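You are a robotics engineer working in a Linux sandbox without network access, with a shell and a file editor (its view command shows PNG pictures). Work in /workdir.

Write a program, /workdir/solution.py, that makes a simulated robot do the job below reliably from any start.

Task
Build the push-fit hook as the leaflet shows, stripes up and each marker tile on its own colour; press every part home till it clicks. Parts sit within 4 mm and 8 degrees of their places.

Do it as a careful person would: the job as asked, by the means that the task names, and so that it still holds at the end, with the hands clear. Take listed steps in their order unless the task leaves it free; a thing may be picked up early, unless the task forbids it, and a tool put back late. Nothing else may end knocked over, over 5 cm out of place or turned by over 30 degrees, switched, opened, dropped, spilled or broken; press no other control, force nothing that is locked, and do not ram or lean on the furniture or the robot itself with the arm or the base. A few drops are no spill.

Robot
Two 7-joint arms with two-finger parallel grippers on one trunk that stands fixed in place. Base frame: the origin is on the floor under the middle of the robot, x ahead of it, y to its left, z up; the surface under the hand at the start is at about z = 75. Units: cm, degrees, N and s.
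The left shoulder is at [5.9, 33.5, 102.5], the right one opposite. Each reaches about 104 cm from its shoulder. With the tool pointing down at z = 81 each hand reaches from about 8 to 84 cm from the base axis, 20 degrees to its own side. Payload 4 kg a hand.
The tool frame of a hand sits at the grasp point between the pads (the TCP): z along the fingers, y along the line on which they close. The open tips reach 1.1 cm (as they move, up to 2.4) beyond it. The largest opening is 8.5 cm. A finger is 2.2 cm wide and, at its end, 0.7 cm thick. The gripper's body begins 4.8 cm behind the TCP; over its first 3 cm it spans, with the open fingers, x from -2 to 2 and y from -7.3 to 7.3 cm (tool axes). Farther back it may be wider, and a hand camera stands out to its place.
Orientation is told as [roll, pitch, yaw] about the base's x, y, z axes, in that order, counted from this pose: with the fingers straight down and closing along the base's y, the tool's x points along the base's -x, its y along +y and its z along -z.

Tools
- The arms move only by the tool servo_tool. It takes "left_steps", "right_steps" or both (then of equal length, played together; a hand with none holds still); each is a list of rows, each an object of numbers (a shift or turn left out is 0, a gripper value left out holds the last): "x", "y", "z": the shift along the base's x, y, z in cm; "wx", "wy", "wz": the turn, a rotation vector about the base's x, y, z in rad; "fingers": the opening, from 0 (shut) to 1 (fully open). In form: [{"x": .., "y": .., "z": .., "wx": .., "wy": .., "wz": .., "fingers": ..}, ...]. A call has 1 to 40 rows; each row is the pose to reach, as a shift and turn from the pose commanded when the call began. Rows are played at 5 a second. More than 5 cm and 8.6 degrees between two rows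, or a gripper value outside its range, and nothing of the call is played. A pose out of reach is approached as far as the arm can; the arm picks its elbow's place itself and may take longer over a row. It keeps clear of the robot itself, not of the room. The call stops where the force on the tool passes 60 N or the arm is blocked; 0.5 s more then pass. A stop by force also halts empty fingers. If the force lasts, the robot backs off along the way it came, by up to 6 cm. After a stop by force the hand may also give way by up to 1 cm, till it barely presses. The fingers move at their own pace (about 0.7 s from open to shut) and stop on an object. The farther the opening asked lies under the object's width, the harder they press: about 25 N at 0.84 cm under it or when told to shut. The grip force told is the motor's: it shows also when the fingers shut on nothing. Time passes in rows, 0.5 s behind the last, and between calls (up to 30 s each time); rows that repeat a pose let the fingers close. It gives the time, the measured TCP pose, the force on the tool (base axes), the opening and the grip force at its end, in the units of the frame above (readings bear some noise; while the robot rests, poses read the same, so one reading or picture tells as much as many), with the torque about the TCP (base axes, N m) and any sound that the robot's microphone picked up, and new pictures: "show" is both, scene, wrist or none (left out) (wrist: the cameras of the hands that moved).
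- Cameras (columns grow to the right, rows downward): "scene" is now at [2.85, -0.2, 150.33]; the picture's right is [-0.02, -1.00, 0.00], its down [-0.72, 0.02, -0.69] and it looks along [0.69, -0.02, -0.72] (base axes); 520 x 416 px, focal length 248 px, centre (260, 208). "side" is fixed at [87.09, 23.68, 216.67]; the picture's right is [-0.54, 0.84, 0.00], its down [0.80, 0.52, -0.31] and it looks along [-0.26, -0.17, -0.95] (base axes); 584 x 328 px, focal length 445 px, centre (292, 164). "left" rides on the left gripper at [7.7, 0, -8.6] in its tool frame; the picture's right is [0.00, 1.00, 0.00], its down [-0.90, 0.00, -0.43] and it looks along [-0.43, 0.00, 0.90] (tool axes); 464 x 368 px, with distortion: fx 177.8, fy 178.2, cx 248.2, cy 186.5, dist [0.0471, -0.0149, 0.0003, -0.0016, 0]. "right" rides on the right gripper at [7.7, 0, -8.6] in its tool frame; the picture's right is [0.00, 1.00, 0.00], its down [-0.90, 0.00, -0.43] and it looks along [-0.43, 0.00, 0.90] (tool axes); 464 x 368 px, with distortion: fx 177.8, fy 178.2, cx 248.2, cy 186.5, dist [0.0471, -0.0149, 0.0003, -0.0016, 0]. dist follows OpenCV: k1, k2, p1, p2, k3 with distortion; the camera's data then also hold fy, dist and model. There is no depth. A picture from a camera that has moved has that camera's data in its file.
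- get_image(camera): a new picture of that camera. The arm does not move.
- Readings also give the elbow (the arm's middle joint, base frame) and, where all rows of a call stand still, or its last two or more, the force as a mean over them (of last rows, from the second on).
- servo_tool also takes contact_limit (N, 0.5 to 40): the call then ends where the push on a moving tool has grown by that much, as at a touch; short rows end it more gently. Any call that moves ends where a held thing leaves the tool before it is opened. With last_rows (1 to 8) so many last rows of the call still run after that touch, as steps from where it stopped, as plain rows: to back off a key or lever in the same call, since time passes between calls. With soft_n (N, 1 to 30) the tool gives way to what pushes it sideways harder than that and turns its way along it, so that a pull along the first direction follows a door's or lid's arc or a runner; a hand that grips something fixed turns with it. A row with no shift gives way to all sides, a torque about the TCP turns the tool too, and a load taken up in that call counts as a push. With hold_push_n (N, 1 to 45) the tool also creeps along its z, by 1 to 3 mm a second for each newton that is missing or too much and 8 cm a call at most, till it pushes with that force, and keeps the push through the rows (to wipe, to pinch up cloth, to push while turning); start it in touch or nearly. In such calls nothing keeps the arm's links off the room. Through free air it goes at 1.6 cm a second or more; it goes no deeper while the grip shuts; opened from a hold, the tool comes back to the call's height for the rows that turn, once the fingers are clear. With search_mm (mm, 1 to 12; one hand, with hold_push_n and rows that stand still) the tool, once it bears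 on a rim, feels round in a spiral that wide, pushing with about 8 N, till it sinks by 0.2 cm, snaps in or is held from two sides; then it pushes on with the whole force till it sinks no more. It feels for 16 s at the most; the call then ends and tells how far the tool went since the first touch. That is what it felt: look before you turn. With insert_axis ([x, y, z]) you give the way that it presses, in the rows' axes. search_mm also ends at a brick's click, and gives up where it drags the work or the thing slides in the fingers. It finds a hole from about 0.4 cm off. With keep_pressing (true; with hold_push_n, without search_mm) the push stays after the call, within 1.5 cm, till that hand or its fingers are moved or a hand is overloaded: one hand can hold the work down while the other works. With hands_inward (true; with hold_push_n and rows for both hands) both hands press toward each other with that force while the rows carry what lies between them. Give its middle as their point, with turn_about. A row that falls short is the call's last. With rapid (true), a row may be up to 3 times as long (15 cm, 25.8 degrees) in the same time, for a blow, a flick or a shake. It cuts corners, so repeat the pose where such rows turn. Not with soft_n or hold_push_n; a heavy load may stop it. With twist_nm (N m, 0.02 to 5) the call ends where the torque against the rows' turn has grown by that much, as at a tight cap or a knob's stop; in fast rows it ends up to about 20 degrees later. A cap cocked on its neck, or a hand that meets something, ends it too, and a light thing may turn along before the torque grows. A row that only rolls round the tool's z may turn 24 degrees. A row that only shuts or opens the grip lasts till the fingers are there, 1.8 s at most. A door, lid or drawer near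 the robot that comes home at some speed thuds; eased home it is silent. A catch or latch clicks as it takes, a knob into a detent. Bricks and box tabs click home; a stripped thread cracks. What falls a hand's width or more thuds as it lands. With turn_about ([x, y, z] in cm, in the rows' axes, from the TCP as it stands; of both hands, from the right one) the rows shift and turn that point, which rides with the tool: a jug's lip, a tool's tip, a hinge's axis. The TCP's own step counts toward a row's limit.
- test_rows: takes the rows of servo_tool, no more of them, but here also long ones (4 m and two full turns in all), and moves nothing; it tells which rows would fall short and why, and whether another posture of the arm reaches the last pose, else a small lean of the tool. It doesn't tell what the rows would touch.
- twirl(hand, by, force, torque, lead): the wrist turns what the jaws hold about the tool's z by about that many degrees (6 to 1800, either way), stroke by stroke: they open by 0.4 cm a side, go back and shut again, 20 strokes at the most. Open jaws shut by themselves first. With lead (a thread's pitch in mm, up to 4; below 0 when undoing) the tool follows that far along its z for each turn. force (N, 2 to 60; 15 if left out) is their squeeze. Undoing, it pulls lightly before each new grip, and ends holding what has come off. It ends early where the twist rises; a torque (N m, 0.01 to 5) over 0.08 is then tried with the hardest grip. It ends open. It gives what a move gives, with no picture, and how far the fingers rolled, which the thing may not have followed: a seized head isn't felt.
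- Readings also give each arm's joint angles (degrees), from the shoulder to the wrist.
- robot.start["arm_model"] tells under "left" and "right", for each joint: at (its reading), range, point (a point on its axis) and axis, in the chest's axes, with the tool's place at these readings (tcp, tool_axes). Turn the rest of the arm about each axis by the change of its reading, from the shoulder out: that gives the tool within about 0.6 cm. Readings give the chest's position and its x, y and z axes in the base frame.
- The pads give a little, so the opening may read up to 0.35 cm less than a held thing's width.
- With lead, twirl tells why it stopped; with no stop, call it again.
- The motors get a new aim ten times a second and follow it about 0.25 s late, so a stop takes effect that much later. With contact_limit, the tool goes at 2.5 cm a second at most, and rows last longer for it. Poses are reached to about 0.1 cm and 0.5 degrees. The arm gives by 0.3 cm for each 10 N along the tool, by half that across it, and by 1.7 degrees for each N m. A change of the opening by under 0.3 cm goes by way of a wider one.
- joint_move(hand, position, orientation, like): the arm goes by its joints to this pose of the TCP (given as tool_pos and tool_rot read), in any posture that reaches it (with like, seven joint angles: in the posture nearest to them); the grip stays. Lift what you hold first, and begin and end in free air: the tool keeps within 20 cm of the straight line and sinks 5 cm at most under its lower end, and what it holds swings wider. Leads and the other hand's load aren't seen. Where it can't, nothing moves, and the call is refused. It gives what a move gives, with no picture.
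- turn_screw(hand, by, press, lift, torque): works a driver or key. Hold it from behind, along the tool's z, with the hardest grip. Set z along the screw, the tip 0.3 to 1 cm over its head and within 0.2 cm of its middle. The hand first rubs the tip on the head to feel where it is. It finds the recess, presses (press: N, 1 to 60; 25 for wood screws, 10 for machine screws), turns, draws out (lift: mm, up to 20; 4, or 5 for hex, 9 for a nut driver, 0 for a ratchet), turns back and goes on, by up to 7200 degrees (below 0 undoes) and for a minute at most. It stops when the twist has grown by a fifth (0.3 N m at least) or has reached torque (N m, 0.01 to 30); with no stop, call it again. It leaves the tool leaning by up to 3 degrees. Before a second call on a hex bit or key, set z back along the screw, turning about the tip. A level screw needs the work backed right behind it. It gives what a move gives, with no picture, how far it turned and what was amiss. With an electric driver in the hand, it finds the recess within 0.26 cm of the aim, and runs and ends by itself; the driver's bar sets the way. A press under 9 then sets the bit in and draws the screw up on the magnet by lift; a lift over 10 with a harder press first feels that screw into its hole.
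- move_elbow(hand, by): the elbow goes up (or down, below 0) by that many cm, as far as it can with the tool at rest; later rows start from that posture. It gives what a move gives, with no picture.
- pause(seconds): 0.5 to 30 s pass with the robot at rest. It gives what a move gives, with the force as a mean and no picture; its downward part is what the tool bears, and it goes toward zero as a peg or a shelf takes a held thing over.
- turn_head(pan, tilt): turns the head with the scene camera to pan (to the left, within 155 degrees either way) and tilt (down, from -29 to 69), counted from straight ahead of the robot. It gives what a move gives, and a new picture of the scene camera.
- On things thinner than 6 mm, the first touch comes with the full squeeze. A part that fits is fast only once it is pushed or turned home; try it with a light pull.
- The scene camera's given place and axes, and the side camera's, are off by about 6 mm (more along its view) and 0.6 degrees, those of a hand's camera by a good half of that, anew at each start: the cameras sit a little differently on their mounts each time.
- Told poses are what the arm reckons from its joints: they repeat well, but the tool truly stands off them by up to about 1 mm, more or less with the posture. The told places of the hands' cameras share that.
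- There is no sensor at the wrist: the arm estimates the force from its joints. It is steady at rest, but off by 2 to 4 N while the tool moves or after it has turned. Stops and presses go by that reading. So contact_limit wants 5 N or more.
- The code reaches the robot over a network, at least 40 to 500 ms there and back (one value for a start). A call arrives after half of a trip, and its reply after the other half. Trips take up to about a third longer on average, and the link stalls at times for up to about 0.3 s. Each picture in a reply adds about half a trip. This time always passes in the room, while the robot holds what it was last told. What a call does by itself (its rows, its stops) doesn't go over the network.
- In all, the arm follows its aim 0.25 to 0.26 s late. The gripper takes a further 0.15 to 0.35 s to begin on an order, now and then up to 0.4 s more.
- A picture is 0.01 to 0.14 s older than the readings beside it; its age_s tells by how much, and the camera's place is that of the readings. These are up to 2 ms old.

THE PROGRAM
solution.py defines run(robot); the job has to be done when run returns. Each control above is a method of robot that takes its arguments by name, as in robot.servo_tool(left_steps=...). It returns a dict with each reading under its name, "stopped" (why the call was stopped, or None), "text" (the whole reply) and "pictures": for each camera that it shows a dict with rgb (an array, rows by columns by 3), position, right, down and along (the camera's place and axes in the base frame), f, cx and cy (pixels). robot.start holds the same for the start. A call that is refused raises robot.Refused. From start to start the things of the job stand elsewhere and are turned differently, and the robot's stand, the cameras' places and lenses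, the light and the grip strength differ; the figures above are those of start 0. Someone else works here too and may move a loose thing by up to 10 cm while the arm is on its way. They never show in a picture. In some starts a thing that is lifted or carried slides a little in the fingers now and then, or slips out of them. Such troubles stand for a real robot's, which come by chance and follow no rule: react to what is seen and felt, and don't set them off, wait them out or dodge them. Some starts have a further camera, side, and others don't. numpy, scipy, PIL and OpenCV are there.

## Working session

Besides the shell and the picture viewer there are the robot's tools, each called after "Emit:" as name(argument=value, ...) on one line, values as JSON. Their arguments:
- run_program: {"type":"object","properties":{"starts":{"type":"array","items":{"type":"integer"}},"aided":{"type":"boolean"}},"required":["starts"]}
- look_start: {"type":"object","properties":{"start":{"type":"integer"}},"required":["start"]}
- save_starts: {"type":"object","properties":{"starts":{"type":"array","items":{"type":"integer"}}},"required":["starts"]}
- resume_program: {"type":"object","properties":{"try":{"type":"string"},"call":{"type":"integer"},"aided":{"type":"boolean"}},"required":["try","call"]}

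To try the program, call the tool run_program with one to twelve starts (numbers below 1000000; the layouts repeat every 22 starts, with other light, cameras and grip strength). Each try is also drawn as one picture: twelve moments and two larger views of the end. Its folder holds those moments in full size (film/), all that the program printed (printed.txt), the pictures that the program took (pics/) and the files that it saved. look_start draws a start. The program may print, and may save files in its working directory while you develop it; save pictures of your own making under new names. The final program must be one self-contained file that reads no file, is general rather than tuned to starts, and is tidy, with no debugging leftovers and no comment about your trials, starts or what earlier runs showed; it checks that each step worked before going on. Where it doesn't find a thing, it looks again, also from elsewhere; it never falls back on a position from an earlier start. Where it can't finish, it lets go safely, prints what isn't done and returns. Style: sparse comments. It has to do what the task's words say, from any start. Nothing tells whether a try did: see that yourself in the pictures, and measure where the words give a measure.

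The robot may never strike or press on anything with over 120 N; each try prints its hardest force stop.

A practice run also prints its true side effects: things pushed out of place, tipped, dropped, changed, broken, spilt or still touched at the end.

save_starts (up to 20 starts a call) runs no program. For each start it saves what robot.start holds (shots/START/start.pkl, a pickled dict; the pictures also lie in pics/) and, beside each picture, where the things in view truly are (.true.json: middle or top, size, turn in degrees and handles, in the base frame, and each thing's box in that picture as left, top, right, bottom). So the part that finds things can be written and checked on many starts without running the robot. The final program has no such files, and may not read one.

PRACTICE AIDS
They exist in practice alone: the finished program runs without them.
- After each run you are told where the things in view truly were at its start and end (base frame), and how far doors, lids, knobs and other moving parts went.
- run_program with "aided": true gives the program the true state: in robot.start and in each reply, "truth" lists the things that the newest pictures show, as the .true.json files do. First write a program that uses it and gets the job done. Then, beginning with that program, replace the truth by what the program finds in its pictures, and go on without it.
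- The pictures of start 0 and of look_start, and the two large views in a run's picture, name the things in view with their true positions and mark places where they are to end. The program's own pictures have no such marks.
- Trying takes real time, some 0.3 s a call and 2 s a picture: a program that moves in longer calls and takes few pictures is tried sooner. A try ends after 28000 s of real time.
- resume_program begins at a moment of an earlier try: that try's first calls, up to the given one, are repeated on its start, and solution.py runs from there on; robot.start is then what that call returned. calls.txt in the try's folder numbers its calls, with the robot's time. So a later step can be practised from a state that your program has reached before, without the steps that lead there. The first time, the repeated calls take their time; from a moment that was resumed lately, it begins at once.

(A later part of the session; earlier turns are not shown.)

View /workdir/tmp/a.png

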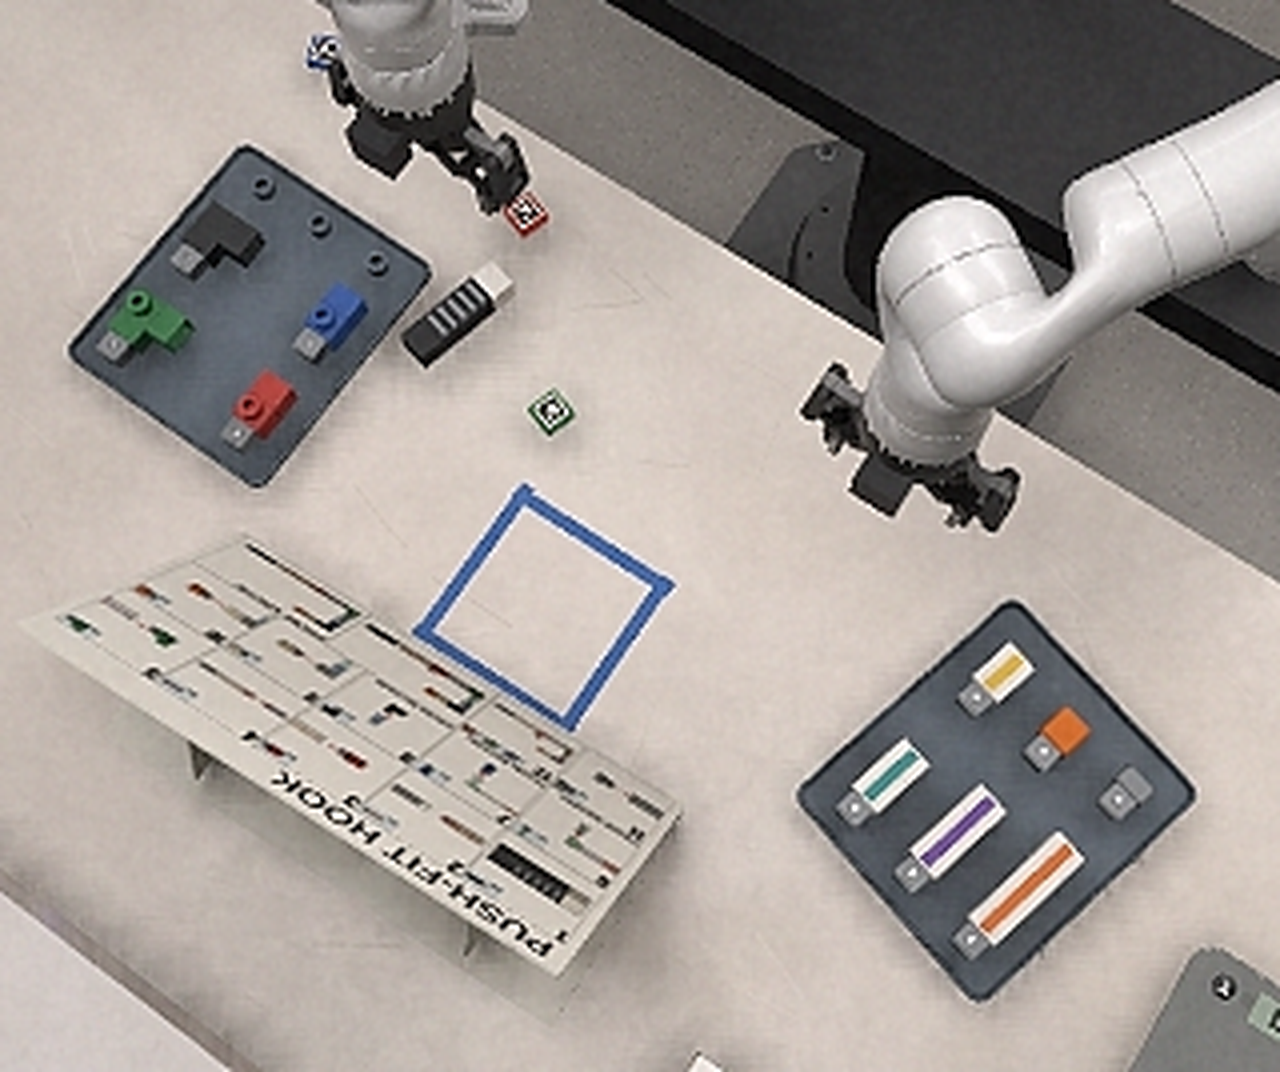

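```bash
cd /workdir; mkdir -p dev; cat > dev/base0.py <<'EOF'
import numpy as np, cv2, pickle
from scipy.spatial.transform import Rotation as Rot
R0=np.diag([-1.,1,-1])
def rv(v): return Rot.from_rotvec(v).as_matrix()
def Rz(d): return rv([0,0,np.radians(d)])
def Ry(d): return rv([0,np.radians(d),0])
def Rx(d): return rv([np.radians(d),0,0])
class B:
    def __init__(s,robot):
        s.r=robot; s.last=dict(robot.start); s.n=0; s.log=[]
        s.cmd={h:s.pose(h) for h in('left','right')}
    def pose(s,h):
        return np.array(s.last[h+'_tool_pos'],float), Rot.from_euler('xyz',s.last[h+'_tool_rot'],degrees=True).as_matrix()@R0
    def upd(s,r):
        s.last.update(r); return r
    def rows(s,h,p,R,f,n):
        p0,Ra=s.cmd[h]
        w=Rot.from_matrix(R@Ra.T).as_rotvec(); d=p-p0
        out=[]
        for i in range(1,n+1):
            t=i/n
            row=dict(zip(('x','y','z','wx','wy','wz'),map(float,np.r_[d*t,w*t])))
            if f is not None: row['fingers']=f
            out.append(row)
        return out
    def go(s,h,p=None,R=None,f=None,v=3.5,hold=0,**kw):
        p0,Ra=s.cmd[h]
        p=p0 if p is None else np.array(p,float); R=Ra if R is None else R
        a=np.degrees(Rot.from_matrix(R@Ra.T).magnitude())
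        n=int(max(1,np.ceil(np.linalg.norm(p-p0)/v),np.ceil(a/7.5)))
        n=min(n,40-hold)
        rows=s.rows(h,p,R,f,n); rows+=[rows[-1]]*hold
        r=s.upd(s.r.servo_tool(**{h+'_steps':rows},**kw))
        s.cmd[h]=(p,R)
        e=np.linalg.norm(s.pose(h)[0]-p)
        if r['stopped'] or e>0.5:
            print('!!',h,p,e,r['text']); s.cmd[h]=s.pose(h)
        return r
    def pic(s,c,tag=''):
        r=s.r.get_image(camera=c)
        s.log.append(dict(tag=tag,cam=c,pic=r['pictures'][c],truth=r.get('truth'),read={k:v for k,v in s.last.items() if k not in('pictures','truth','text','arm_model')}))
        pickle.dump(s.log[-1],open('p%03d_%s.pkl'%(len(s.log),tag),'wb'))
        return r
EOF
cat dev/base0.py - > solution.py <<'EOF'
def run(robot):
    b=B(robot)
    print(robot.start.get('truth'))
    r=b.go('left',[55,40,100]); print(r['text']); print([k for k in r])
    n=np.array([-0.866,0,0.5]); up=np.array([0.5,0,0.866])
    R=Ry(-60)@R0
    b.go('right',[60,-20,105],R)
    for hh,ys in ((28,(-20,-11,-2,7,12)),(19,(11,3,-5,-13,-21))):
        for y in ys:
            b.go('right',np.array([77,y,75])+up*hh+n*5.5,R,f=1.0)
            b.pic('right','leaf')
    R=Ry(-35)@R0
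    for y in (-21,-13,-5,3,11):
        b.go('right',np.array([77,y,75])+up*8+n*5.5,R,f=1.0)
        b.pic('right','leaf')
    b.go('right',[60,-10,95],R0)
    for p in ([54,-22,86],[56,-10,83],[43,-22,83],[62,-31,86],[62,-42,86],[72,-36,86]):
        b.go('right',p,R0); b.pic('right','parts')
    for p in ([58,37,86],[70,35,86]):
        b.go('left',p,R0); b.pic('left','parts')
    b.go('left',[52,37,86],Ry(-30)@R0); b.pic('left','parts')
    b.go('right',[56,-36,87],Ry(-30)@R0); b.pic('right','parts')
    b.go('right',[47,-22,83],Ry(-30)@R0); b.pic('right','parts')
EOF
```

```text
(no output)
```

Emit:
run_program(starts=[0], aided=true)

```text
start 0: the program ran to its end; ended at 53 s after 55 calls; force stops 0; side effects: none; picture: runs/003_start0/film.png
truly, at the start (base frame, cm): tool handle middle [51.9, -22.0, 76.4], turned -14.0 degrees; orange striped tube middle [67.4, 40.7, 76.8], turned -106.0 degrees; red tee middle [68.2, -30.6, 77.5], turned -92.0 degrees; purple striped tube middle [66.7, 34.3, 76.8], turned -106.0 degrees; green elbow middle [68.0, -42.7, 77.5], turned -92.0 degrees; teal striped tube middle [65.9, 27.8, 76.8], turned -106.0 degrees; blue tee middle [58.8, -30.3, 77.5], turned -92.0 degrees; black elbow middle [58.5, -42.4, 76.8], turned -91.0 degrees; yellow striped tube middle [54.3, 31.1, 76.8], turned -106.0 degrees; orange tip middle [55.6, 37.4, 76.8], turned -106.0 degrees; grey end cap middle [56.2, 43.9, 76.8], turned -106.0 degrees; red marker tile middle [41.4, -22.3, 76.2], turned -109.0 degrees; green marker tile middle [54.8, -10.4, 76.2], turned 72.0 degrees; blue marker tile middle [38.4, -45.9, 76.2], turned -159.0 degrees; tube tray middle [61.3, 35.8, 75.6], turned -106.0 degrees; fittings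 tray middle [61.1, -37.0, 75.9], turned -92.0 degrees
truly, at the end (base frame, cm): tool handle middle [51.9, -22.0, 76.4], turned -14.0 degrees; orange striped tube middle [67.4, 40.7, 76.8], turned -106.0 degrees; red tee middle [68.2, -30.6, 77.5], turned -92.0 degrees; purple striped tube middle [66.7, 34.3, 76.8], turned -106.0 degrees; green elbow middle [68.0, -42.7, 77.5], turned -92.0 degrees; teal striped tube middle [65.9, 27.8, 76.8], turned -106.0 degrees; blue tee middle [58.8, -30.3, 77.5], turned -92.0 degrees; black elbow middle [58.5, -42.4, 76.8], turned -91.0 degrees; yellow striped tube middle [54.3, 31.1, 76.8], turned -106.0 degrees; orange tip middle [55.6, 37.4, 76.8], turned -106.0 degrees; grey end cap middle [56.2, 43.9, 76.8], turned -106.0 degrees; red marker tile middle [41.4, -22.3, 76.2], turned -109.0 degrees; green marker tile middle [54.8, -10.4, 76.2], turned 72.0 degrees; blue marker tile middle [38.4, -45.9, 76.2], turned -159.0 degrees; tube tray middle [61.3, 35.8, 75.6], turned -106.0 degrees; fittings tray middle [61.1, -37.0, 75.9], turned -92.0 degrees
truly, parts that move: table scale tare button slides from 0 (shut) to 2 (open) mm: -0 at the start, -0 to -0 on the way, -0 at the end
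name': 'black elbow', 'centre': [58.5, -42.4, 76.8], 'size': [5.0, 2.8, 6.4], 'yaw': -91.0, 'tilt': 90, 'foot_top_z': [75.4, 78.2]}, {'name': 'yellow striped tube', 'centre': [54.3, 31.1, 76.8], 'size': [2.8, 2.8, 6.0], 'yaw': -106.0, 'tilt': 90, 'foot_top_z': [75.4, 78.2]}, {'name': 'orange tip', 'centre': [55.6, 37.4, 76.8], 'size': [2.8, 2.8, 5.0], 'yaw': -106.0, 'tilt': 90, 'foot_top_z': [75.4, 78.2]}, {'name': 'grey end cap', 'centre': [56.2, 43.9, 76.8], 'size': [2.8, 2.8, 3.8], 'yaw': -106.0, 'tilt': 90, 'foot_top_z': [75.4, 78.2]}, {'name': 'red marker tile', 'centre': [41.4, -22.3, 76.2], 'size': [2.8, 2.8, 2.4], 'yaw': -109.0, 'tilt': 0, 'foot_top_z': [75.0, 77.4]}, {'name': 'green marker tile', 'centre': [54.8, -10.4, 76.2], 'size': [2.8, 2.8, 2.4], 'yaw': 72.0, 'tilt': 0, 'foot_top_z': [75.0, 77.4]}, {'name': 'blue marker tile', 'centre': [38.4, -45.9, 76.2], 'size': [2.8, 2.8, 2.4], 'yaw': -159.0, 'tilt': 0, 'foot_top_z': [75.0, 77.4]}, {'name': 'tube tray', 'centre': [61.3, 35.8, 75.6], 'size': [21.0, 24.0, 1.3], 'yaw': -106.0, 'tilt': 0, 'foot_top_z': [75.0, 76.3]}, {'name': 'fittings tray', 'centre': [61.1, -37.0, 75.9], 'size': [21.0, 24.0, 1.8], 'yaw': -92.0, 'tilt': 0, 'foot_top_z': [75.0, 76.8]}]
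clock: 2.0
left_tool_pos: [55.03, 40.13, 100.02]
left_tool_rot: [-0.2, 0.1, 0.0]
left_wrist_force: [0.6, -1.2, 0.0]
left_wrist_torque: [0.09, 0.08, 0.07]
left_gripper_width: 8.51
left_gripper_force: 0.0
left_joint angles: [-31.0, 32.7, -38.8, 77.8, 20.1, 76.5, 172.1]
left_elbow: [24.78, 45.1, 138.1]
right_tool_pos: [50.15, -20.97, 103.09]
right_tool_rot: [0.1, -0.1, -0.1]
right_wrist_force: [-0.6, 0.4, 0.5]
right_wrist_torque: [-0.07, -0.04, -0.07]
right_gripper_width: 8.51
right_gripper_force: 0.1
right_joint angles: [-20.7, 33.3, -61.6, 81.5, 29.2, 82.2, 139.2]
right_elbow: [26.89, -41.79, 137.99]
left joints allow a turn about the tool's z of: [30.0, -360.0]
chest position: [0.0, 0.0, 102.48]
chest axes: [[1.0, 0.0, 0.0], [0.0, 1.0, 0.0], [0.0, 0.0, 1.0]]
head pan, tilt: [-1.4, 46.0]
['stopped', 'text', 'clock', 'left_tool_pos', 'left_tool_rot', 'left_wrist_force', 'left_wrist_torque', 'left_gripper_width', 'left_gripper_force', 'left_joint angles', 'left_elbow', 'right_tool_pos', 'right_tool_rot', 'right_wrist_force', 'right_wrist_torque', 'right_gripper_width', 'right_gripper_force', 'right_joint angles', 'right_elbow', "left joints allow a turn about the tool's z of", 'chest position', 'chest axes', 'head pan, tilt', 'truth', 'pictures']
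```

```bash
cd /workdir; ls runs/003_start0 runs/003_start0/pics; cat > dev/mont.py <<'EOF'
import sys,pickle,glob,numpy as np,cv2
def mont(ims,cols,out,scale=1,rot=True):
    ims=[np.ascontiguousarray(i[::-1,::-1]) if rot else i for i in ims]
    ims=[cv2.resize(i,None,fx=scale,fy=scale,interpolation=cv2.INTER_CUBIC) for i in ims]
    h=max(i.shape[0] for i in ims); w=max(i.shape[1] for i in ims)
    rows=-(-len(ims)//cols)
    W=np.zeros((rows*h,cols*w,3),np.uint8)
    for k,i in enumerate(ims):
        W[k//cols*h:k//cols*h+i.shape[0],k%cols*w:k%cols*w+i.shape[1]]=i
    cv2.imwrite(out,W[...,::-1])
def load(pat): return [pickle.load(open(f,'rb')) for f in sorted(glob.glob(pat))]
EOF
python3 -c "
import sys; sys.path.insert(0,'dev')
from mont import *
L=load('runs/003_start0/p*leaf.pkl')
mont([l['pic']['rgb'] for l in L],4,'tmp/a.png',0.9)
"
```

```text
runs/003_start0:
calls.txt
film
film.png
p001_leaf.pkl
p002_leaf.pkl
p003_leaf.pkl
p004_leaf.pkl
p005_leaf.pkl
p006_leaf.pkl
p007_leaf.pkl
p008_leaf.pkl
p009_leaf.pkl
p010_leaf.pkl
p011_leaf.pkl
p012_leaf.pkl
p013_leaf.pkl
p014_leaf.pkl
p015_leaf.pkl
p016_parts.pkl
p017_parts.pkl
p018_parts.pkl
p019_parts.pkl
p020_parts.pkl
p021_parts.pkl
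p022_parts.pkl
p023_parts.pkl
p024_parts.pkl
p025_parts.pkl
p026_parts.pkl
pics
printed.txt
solution.py

runs/003_start0/pics:
000_left.json
000_left.png
000_right.json
000_right.png
000_scene.json
000_scene.png
000_side.json
000_side.png
005_right.json
005_right.png
007_right.json
007_right.png
009_right.json
009_right.png
012_right.json
012_right.png
014_right.json
014_right.png
016_right.json
016_right.png
018_right.json
018_right.png
021_right.json
021_right.png
023_right.json
023_right.png
025_right.json
025_right.png
028_right.json
028_right.png
030_right.json
030_right.png
032_right.json
032_right.png
034_right.json
034_right.png
037_right.json
037_right.png
040_right.json
040_right.png
043_right.json
043_right.png
045_right.json
045_right.png
047_right.json
047_right.png
050_right.json
050_right.png
052_right.json
052_right.png
054_left.json
054_left.png
057_left.json
057_left.png
059_left.json
059_left.png
061_right.json
061_right.png
064_right.json
064_right.png
```

View /workdir/tmp/a.png

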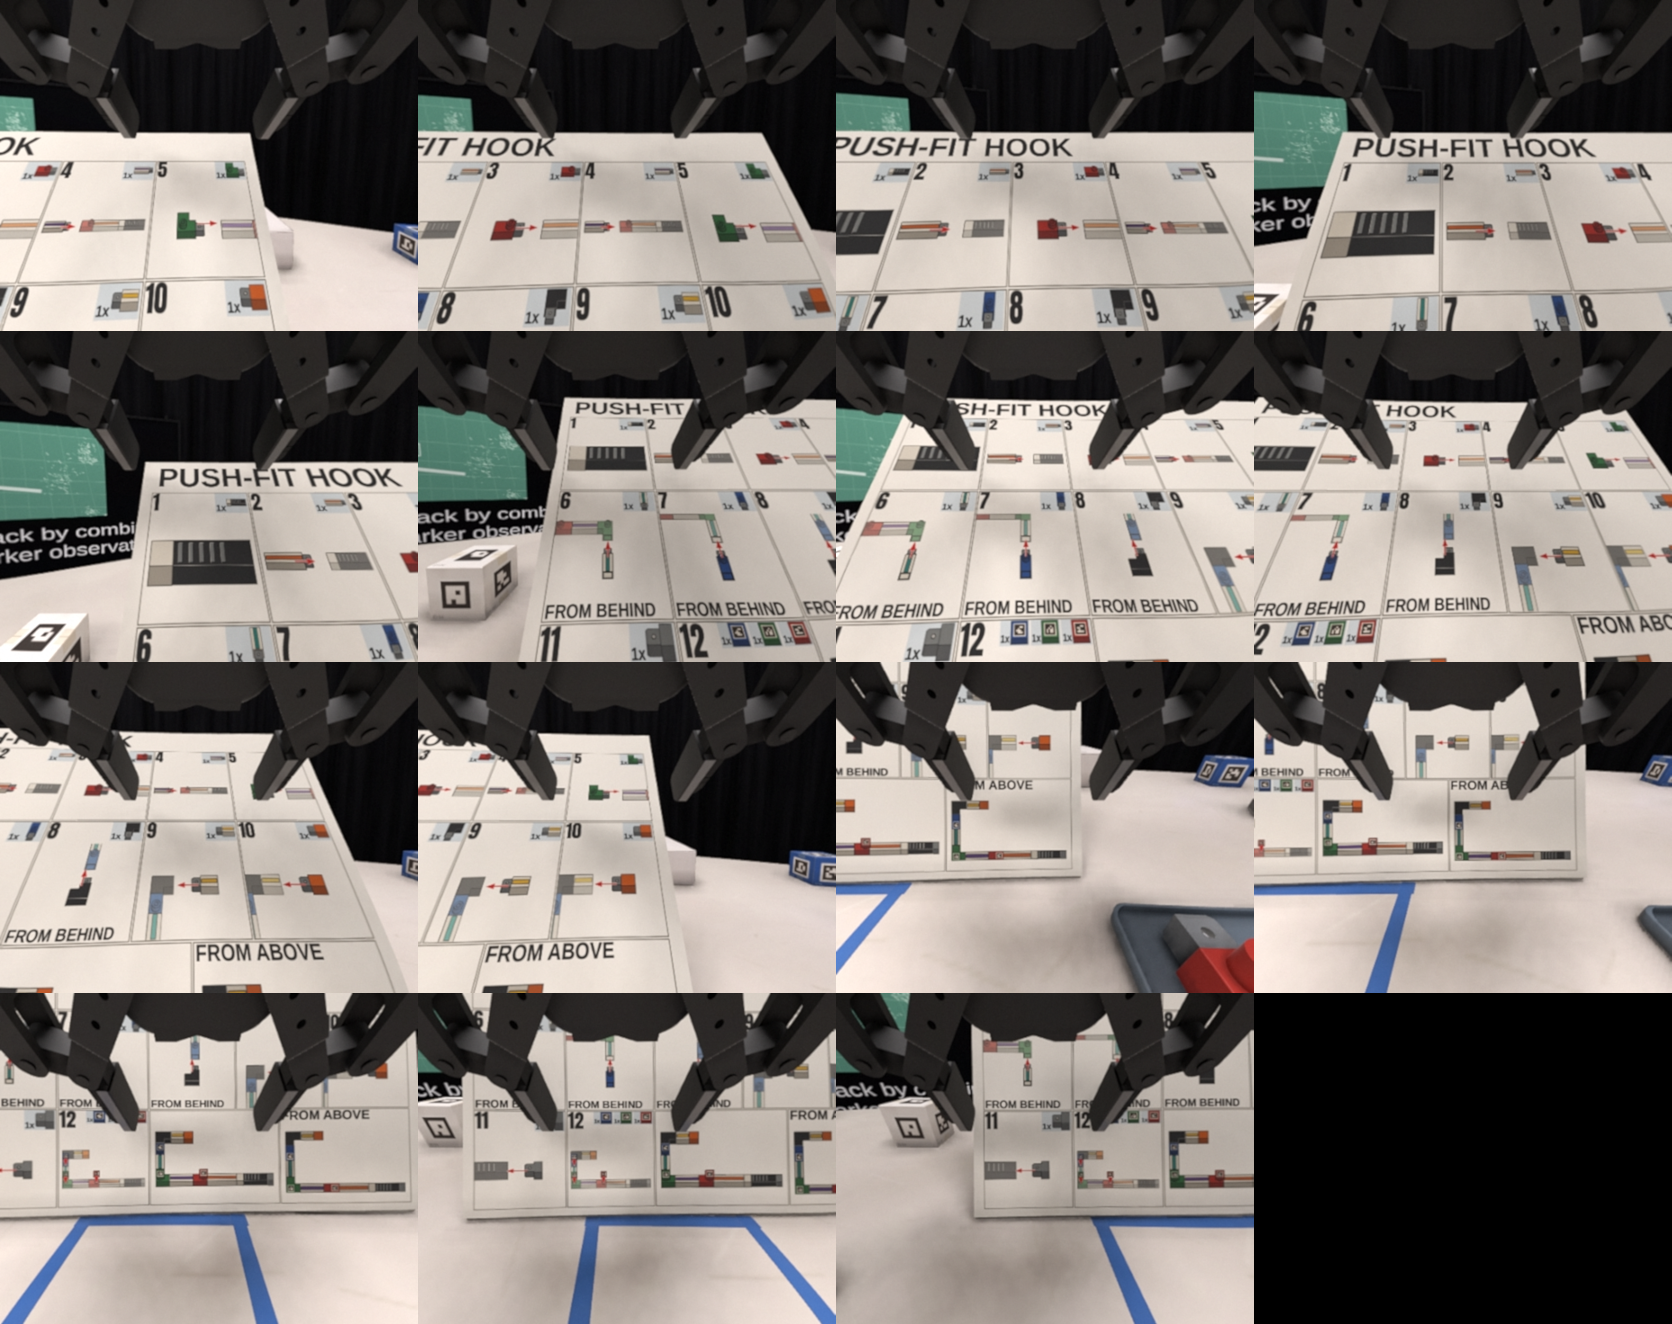

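```bash
cd /workdir; python3 -c "
import sys; sys.path.insert(0,'dev')
from mont import *
L=load('runs/003_start0/p*leaf.pkl')
I=[l['pic']['rgb'][::-1,::-1] for l in L]
mont([I[3][170:300,60:464],I[1][170:300,40:444],I[6][170:325,0:404],I[13][120:260,40:444],I[12][120:260,60:464]],1,'tmp/a.png',2.5,rot=False)
L=load('runs/003_start0/p*parts.pkl')
mont([l['pic']['rgb'][:290] for l in L],3,'tmp/b.png',1.15)
"
```

```text
(no output)
```

View /workdir/tmp/a.png

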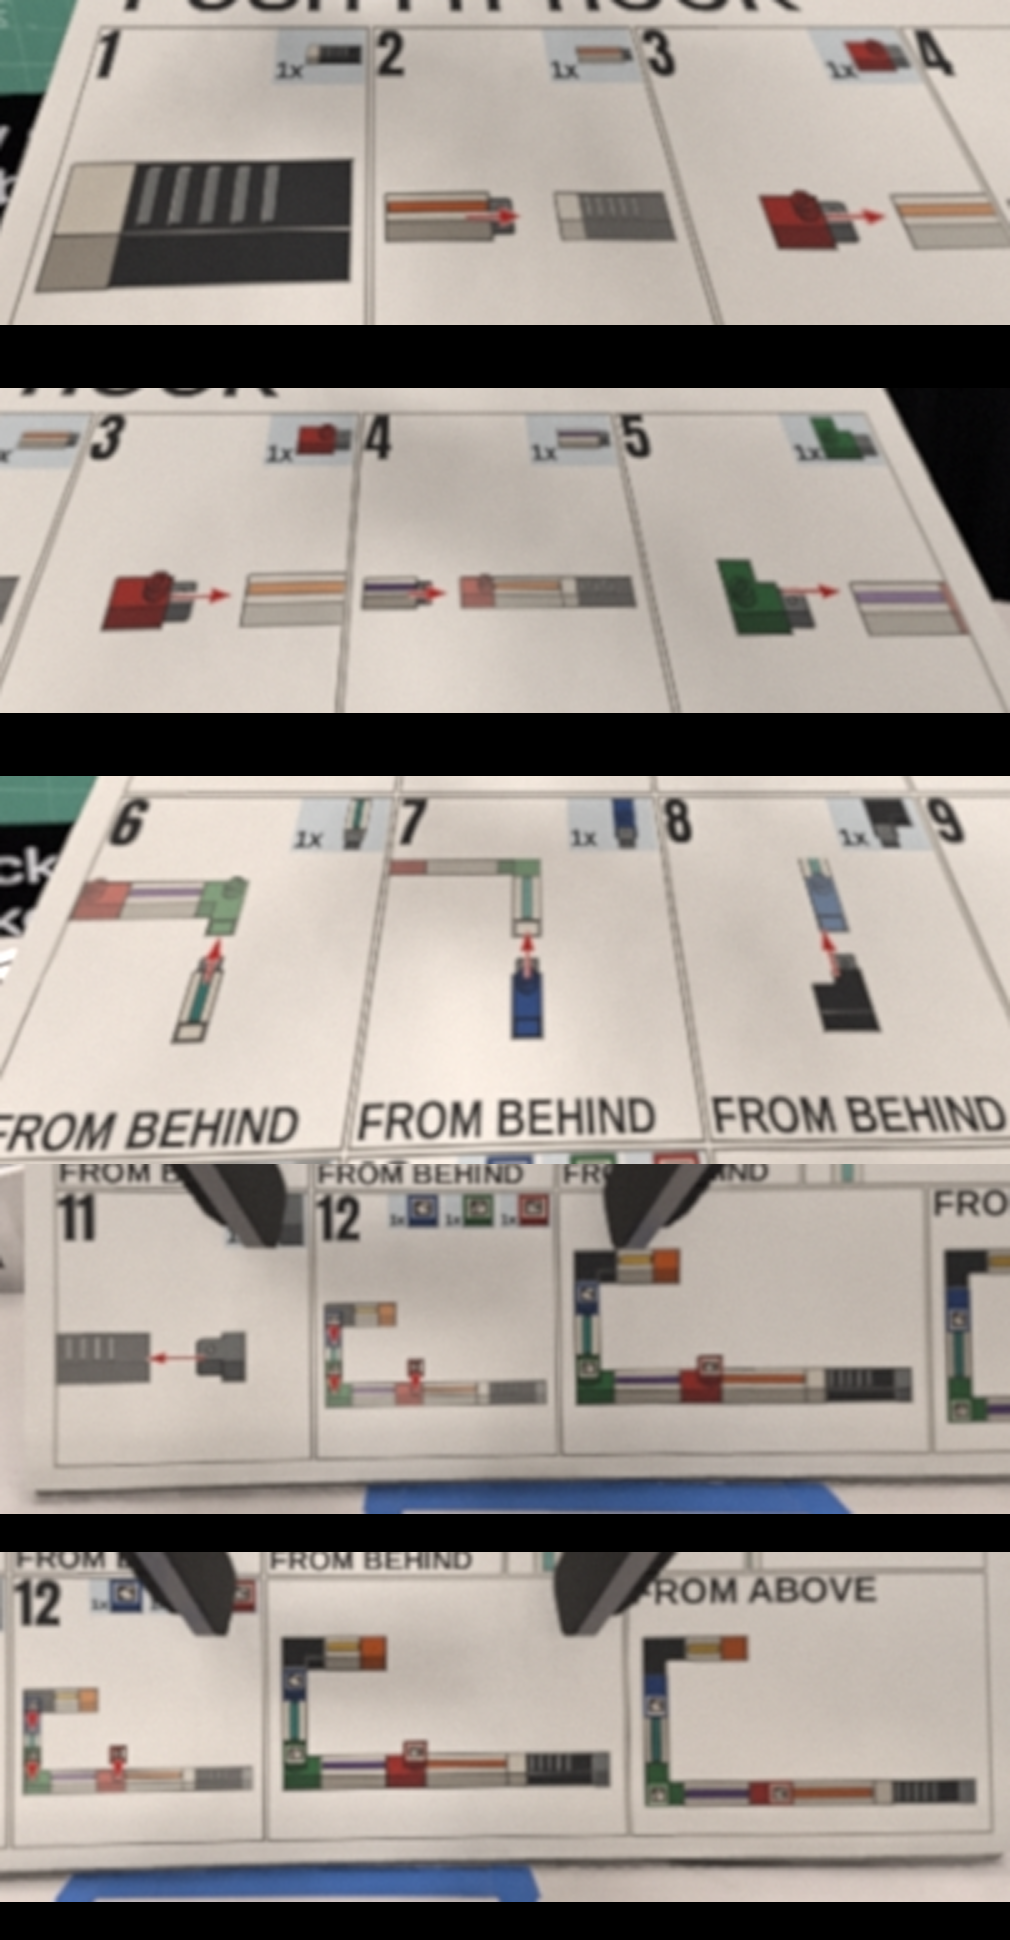

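View /workdir/tmp/b.png

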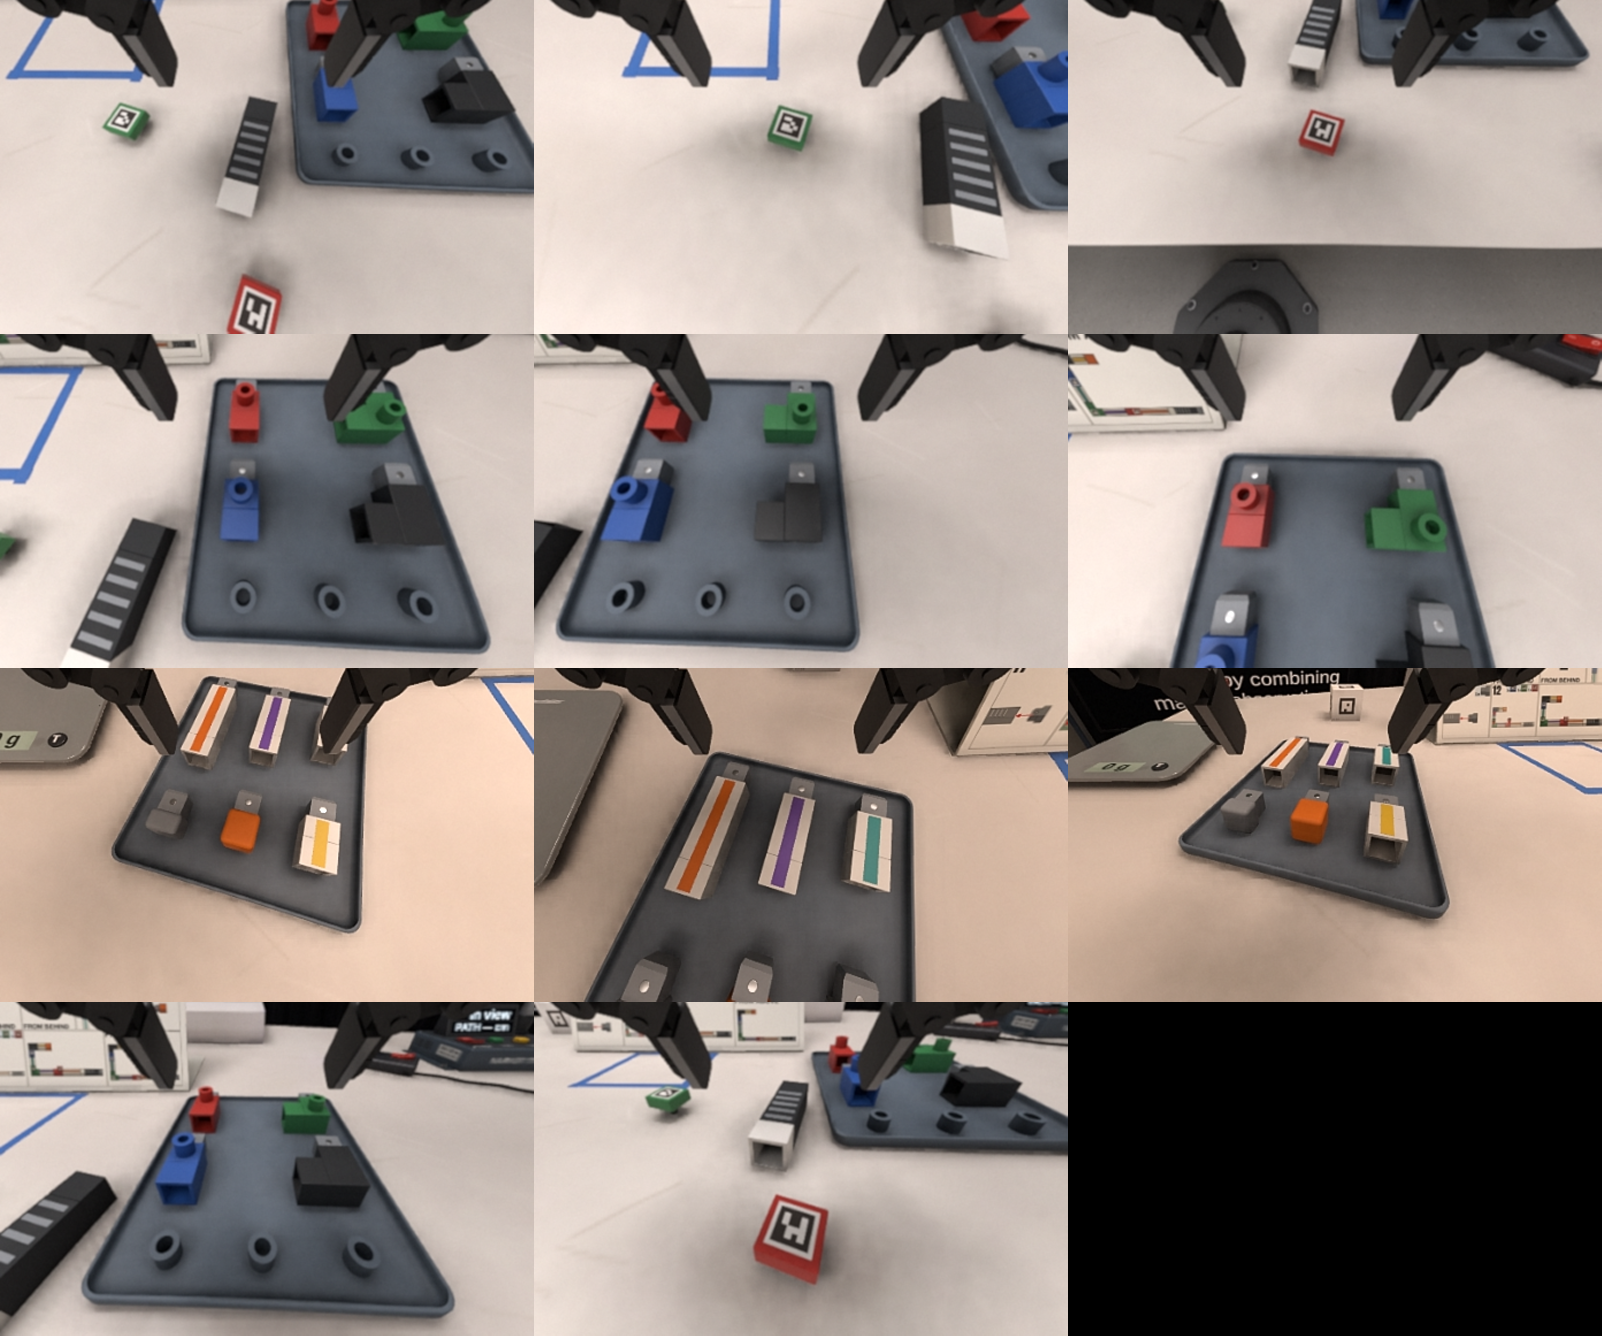

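```bash
cd /workdir
python3 -c "
import sys; sys.path.insert(0,'dev')
from mont import *
L=load('runs/003_start0/p*leaf.pkl')
def ray(p,u,v):
    K=np.array([[p['f'],0,p['cx']],[0,p['fy'],p['cy']],[0,0,1]])
    x,y=cv2.undistortPoints(np.array([[[u,v]]],float),K,p['dist'])[0,0]
    r=p['along']+p['right']*x+p['down']*y; return r/np.linalg.norm(r)
sift=cv2.SIFT_create()
P=[]
for a,b in [(1,2),(2,3),(6,7),(7,8),(11,12),(12,13)]:
    pa,pb=L[a]['pic'],L[b]['pic']
    ka,da=sift.detectAndCompute(pa['rgb'],None); kb,db=sift.detectAndCompute(pb['rgb'],None)
    for m,n in cv2.BFMatcher().knnMatch(da,db,2):
        if m.distance<0.6*n.distance:
            ra=ray(pa,*ka[m.queryIdx].pt); rb=ray(pb,*kb[m.trainIdx].pt)
            t=np.linalg.lstsq(np.c_[ra,-rb],pb['position']-pa['position'],rcond=None)[0]
            A=pa['position']+ra*t[0]; B=pb['position']+rb*t[1]
            if np.linalg.norm(A-B)<0.15 and 5<t[0]<40 and A[2]>76: P.append(A)
P=np.array(P); m=np.ones(len(P),bool)
for th in (3,1,.5,.3):
    c=np.linalg.lstsq(np.c_[np.ones(m.sum()),P[m,1],P[m,2]-75],P[m,0],rcond=None)[0]
    m=abs(np.c_[np.ones(len(P)),P[:,1],P[:,2]-75]@c-P[:,0])<th
print(c,m.sum(),len(P))
p=L[12]['pic']
n=np.array([1,-c[1],-c[2]]); d=c[0]-75*c[2]
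for nm,(u,v) in dict(blue=(657,1705),green=(657,1795),red=(780,1795),b2=(295,1680),g2=(298,1755),r2=(415,1753),i=(125,1595)).items():
    uu=463-(60+u/2.5); vv=367-(120+(v-1552)/2.5)
    r=ray(p,uu,vv); print(nm,p['position']+r*(d-n@p['position'])/(n@r))
"
```

```text
[ 7.50629376e+01 -2.81922171e-02  5.86634462e-01] 392 406
blue [ 78.25373569 -14.04707095  79.76409107]
green [ 76.7363947  -14.02519123  77.17862387]
red [ 76.84050243 -18.05409495  77.16247073]
b2 [78.38428381 -1.92725414 80.56907724]
g2 [77.12509065 -2.04959822 78.41672787]
r2 [77.24653604 -5.9532664  78.43614768]
i [79.6481201   3.60416403 82.98928833]
```

```bash
cd /workdir; cat dev/base0.py - > solution.py <<'EOF'
def run(robot):
    b=B(robot)
    b.go('right',[50,-35,103])
    n=np.array([-0.862,0,0.506])
    R=Ry(-75)@R0
    cam=np.array([7.7,0,-8.6])
    b.go('left',[60,5,100],R)
    for t in ([76.74,-14.0,77.18],[76.8,-16.0,77.3],[76.84,-18.05,77.16],[78.25,-14.05,79.76],[78.1,-15.05,79.5],[77.12,-2.05,78.4],[77.2,-5.95,78.4],[79.65,3.6,83.0]):
        c=np.array(t)+n*8.8
        b.go('left',c-R@cam,R,hold=3); b.pic('left','leaf')
    b.go('left',[60,10,100],R)
    # look at the right hand
    b.go('right',[55,-12,90],R0,f=0.35)
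    for yaw,p in ((-90,[55,5,104]),(-60,[46,4,104])):
        b.go('left',p,Rz(yaw)@Ry(-65)@R0,hold=2); b.pic('left','hand')
    b.go('right',[55,-12,90],Rz(-90)@R0,f=0.35)
    b.go('left',[55,5,104],Rz(-90)@Ry(-65)@R0,hold=2); b.pic('left','hand')
    b.go('left',[55,-4,97],Rz(-90)@Ry(-65)@R0,hold=2)
    for f in (0,0.33,0.5,1):
        b.go('right',f=f,hold=3); b.pic('left','hand'); print(b.last['right_gripper_width'],b.last['right_gripper_force'])
    print(b.last['text'])
    b.go('right',[55,-40,105],R0,f=1)
    b.go('left',[54.8,-9,85],Rz(-90)@Ry(-68)@R0,hold=2); b.pic('left','parts')
    b.go('left',[54.8,-9,84.5],Rz(-108)@Ry(-62)@R0,hold=2); b.pic('left','parts')
    print(b.last['text'])
    b.go('left',[54.8,10,100],R0,hold=2)
    for p in ([59.5,29.6,81],[60,36.2,81]):
        b.go('left',p,Rz(0)@R0,hold=2); b.pic('left','parts')
    print(b.last['text'])
EOF
```

```text
(no output)
```

Emit:
run_program(starts=[0], aided=true)

```text
start 0: the program ran to its end; ended at 65 s after 46 calls; force stops 0; side effects: none; picture: runs/004_start0/film.png
truly, at the start (base frame, cm): tool handle middle [51.9, -22.0, 76.4], turned -14.0 degrees; orange striped tube middle [67.4, 40.7, 76.8], turned -106.0 degrees; red tee middle [68.2, -30.6, 77.5], turned -92.0 degrees; purple striped tube middle [66.7, 34.3, 76.8], turned -106.0 degrees; green elbow middle [68.0, -42.7, 77.5], turned -92.0 degrees; teal striped tube middle [65.9, 27.8, 76.8], turned -106.0 degrees; blue tee middle [58.8, -30.3, 77.5], turned -92.0 degrees; black elbow middle [58.5, -42.4, 76.8], turned -91.0 degrees; yellow striped tube middle [54.3, 31.1, 76.8], turned -106.0 degrees; orange tip middle [55.6, 37.4, 76.8], turned -106.0 degrees; grey end cap middle [56.2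, 43.9, 76.8], turned -106.0 degrees; red marker tile middle [41.4, -22.3, 76.2], turned -109.0 degrees; green marker tile middle [54.8, -10.4, 76.2], turned 72.0 degrees; blue marker tile middle [38.4, -45.9, 76.2], turned -159.0 degrees; tube tray middle [61.3, 35.8, 75.6], turned -106.0 degrees; fittings tray middle [61.1, -37.0, 75.9], turned -92.0 degrees
truly, at the end (base frame, cm): tool handle middle [51.9, -22.0, 76.4], turned -14.0 degrees; orange striped tube middle [67.4, 40.7, 76.8], turned -106.0 degrees; red tee middle [68.2, -30.6, 77.5], turned -92.0 degrees; purple striped tube middle [66.7, 34.3, 76.8], turned -106.0 degrees; green elbow middle [68.0, -42.7, 77.5], turned -92.0 degrees; teal striped tube middle [65.9, 27.8, 76.8], turned -106.0 degrees; blue tee middle [58.8, -30.3, 77.5], turned -92.0 degrees; black elbow middle [58.5, -42.4, 76.8], turned -91.0 degrees; yellow striped tube middle [54.3, 31.1, 76.8], turned -106.0 degrees; orange tip middle [55.6, 37.4, 76.8], turned -106.0 degrees; grey end cap middle [56.2, 43.9, 76.8], turned -106.0 degrees; red marker tile middle [41.4, -22.3, 76.2], turned -109.0 degrees; green marker tile middle [54.8, -10.4, 76.2], turned 72.0 degrees; blue marker tile middle [38.4, -45.9, 76.2], turned -159.0 degrees; tube tray middle [61.3, 35.8, 75.6], turned -106.0 degrees; table scale tare button middle [64.4, 57.0, 76.9], slid to -0.0 (shut 0.0, open 0.2)
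truly, parts that move: table scale tare button slides from 0 (shut) to 2 (open) mm: -0 at the start, -0 to -0 on the way, -0 at the end
an force: [-0.29, 2.04, -2.43]
left_wrist_torque: [-0.9, 0.18, 0.41]
left_gripper_width: 8.51
left_gripper_force: 0.1
left_joint angles: [-22.0, 59.8, -60.0, 93.3, 151.1, -31.5, 102.2]
left_elbow: [39.19, 47.32, 124.1]
right_tool_pos: [54.96, -12.06, 89.94]
right_tool_rot: [-0.1, -0.1, -90.1]
right_wrist_force: [0.5, -3.3, 1.8]
right_mean force: [0.44, -3.1, 1.86]
right_wrist_torque: [0.51, 0.06, 0.02]
right_gripper_width: 8.51
right_gripper_force: 0.0
right_joint angles: [6.3, 41.4, -30.2, 79.9, 21.7, 64.6, 50.3]
right_elbow: [33.5, -30.61, 134.31]
right joints allow a turn about the tool's z of: [280.0, -150.0]
chest position: [0.0, 0.0, 102.48]
chest axes: [[1.0, 0.0, 0.0], [0.0, 1.0, 0.0], [0.0, 0.0, 1.0]]
head pan, tilt: [-1.4, 46.0]
clock: 56.2
left_tool_pos: [54.82, -9.01, 84.53]
left_tool_rot: [-0.3, -62.0, -107.6]
left_wrist_force: [0.5, -0.5, -1.9]
left_mean force: [1.48, -0.82, -1.79]
left_wrist_torque: [-0.74, 0.34, 0.33]
left_gripper_width: 8.51
left_gripper_force: 0.0
left_joint angles: [-4.3, 71.8, -43.6, 71.5, 153.0, -51.6, 112.0]
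left_elbow: [45.7, 36.7, 115.99]
right_tool_pos: [54.97, -40.0, 104.92]
right_tool_rot: [-0.2, -0.1, 0.1]
right_wrist_force: [-2.2, 0.0, 0.6]
right_mean force: [-1.97, 0.38, 0.52]
right_wrist_torque: [-0.21, -0.42, -0.18]
right_gripper_width: 8.51
right_gripper_force: 0.1
right_joint angles: [-38.3, 36.5, -58.6, 71.1, 30.8, 88.0, 164.4]
right_elbow: [24.82, -48.91, 136.6]
left joints allow a turn about the tool's z of: [70.0, -310.0]
chest position: [0.0, 0.0, 102.48]
chest axes: [[1.0, 0.0, 0.0], [0.0, 1.0, 0.0], [0.0, 0.0, 1.0]]
head pan, tilt: [-1.4, 46.0]
clock: 64.8
left_tool_pos: [60.0, 36.25, 80.98]
left_tool_rot: [0.1, 0.1, -0.1]
left_wrist_force: [0.1, -0.1, 0.6]
left_mean force: [0.37, 0.34, 0.43]
left_wrist_torque: [-0.09, 0.19, 0.2]
left_gripper_width: 8.51
left_gripper_force: 0.0
left_joint angles: [10.6, 46.9, 24.5, 84.9, 157.9, -53.2, 20.6]
left_elbow: [36.5, 27.9, 131.0]
right_tool_pos: [54.98, -39.98, 104.92]
right_tool_rot: [-0.2, -0.1, 0.1]
right_wrist_force: [-2.3, 0.1, -1.0]
right_mean force: [-2.16, 0.09, -1.14]
right_wrist_torque: [-0.17, -0.49, -0.31]
right_gripper_width: 8.51
right_gripper_force: 0.0
right_joint angles: [-38.2, 36.5, -58.6, 71.1, 30.8, 88.0, 164.4]
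right_elbow: [24.82, -48.91, 136.6]
left joints allow a turn about the tool's z of: [160.0, -220.0]
chest position: [0.0, 0.0, 102.48]
chest axes: [[1.0, 0.0, 0.0], [0.0, 1.0, 0.0], [0.0, 0.0, 1.0]]
head pan, tilt: [-1.4, 46.0]
```

```bash
cd /workdir; grep -A3 '!!' runs/004_start0/printed.txt | cut -c1-300 | head -30; head -4 runs/004_start0/printed.txt; python3 -c "
import sys; sys.path.insert(0,'dev')
from mont import *
L=load('runs/004_start0/p*leaf.pkl')
def proj(p,P):
    K=np.array([[p['f'],0,p['cx']],[0,p['fy'],p['cy']],[0,0,1]])
    Q=(P.reshape(-1,3)-p['position'])@np.c_[p['right'],p['down'],p['along']]
    return cv2.projectPoints(Q,np.zeros(3),np.zeros(3),K,p['dist'])[0].reshape(P.shape[:-1]+(2,)).astype(np.float32)
def rect(p,y0,z0,w=3.2,s=70):
    u,v=np.meshgrid(np.arange(-w,w,1/s),np.arange(-w,w,1/s))
    y=y0-u; z=z0-v*0.862
    P=np.dstack([75.06-0.028*y+0.587*(z-75),y,z])
    m=proj(p,P); return cv2.remap(p['rgb'],m[...,0],m[...,1],cv2.INTER_LANCZOS4)
I=[rect(L[i]['pic'],-16,78.5) for i in (0,2,3)]+[rect(L[5]['pic'],-4,79.5),rect(L[6]['pic'],-4,79.5),rect(L[7]['pic'],2,82)]
mont(I,3,'tmp/a.png',1,rot=False)
L=load('runs/004_start0/p*hand.pkl')+load('runs/004_start0/p*parts.pkl')
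mont([l['pic']['rgb'] for l in L],4,'tmp/b.png',0.95)
"
```

```text
0.0 20.0
2.81 0.0
4.29 0.0
8.51 0.0
```

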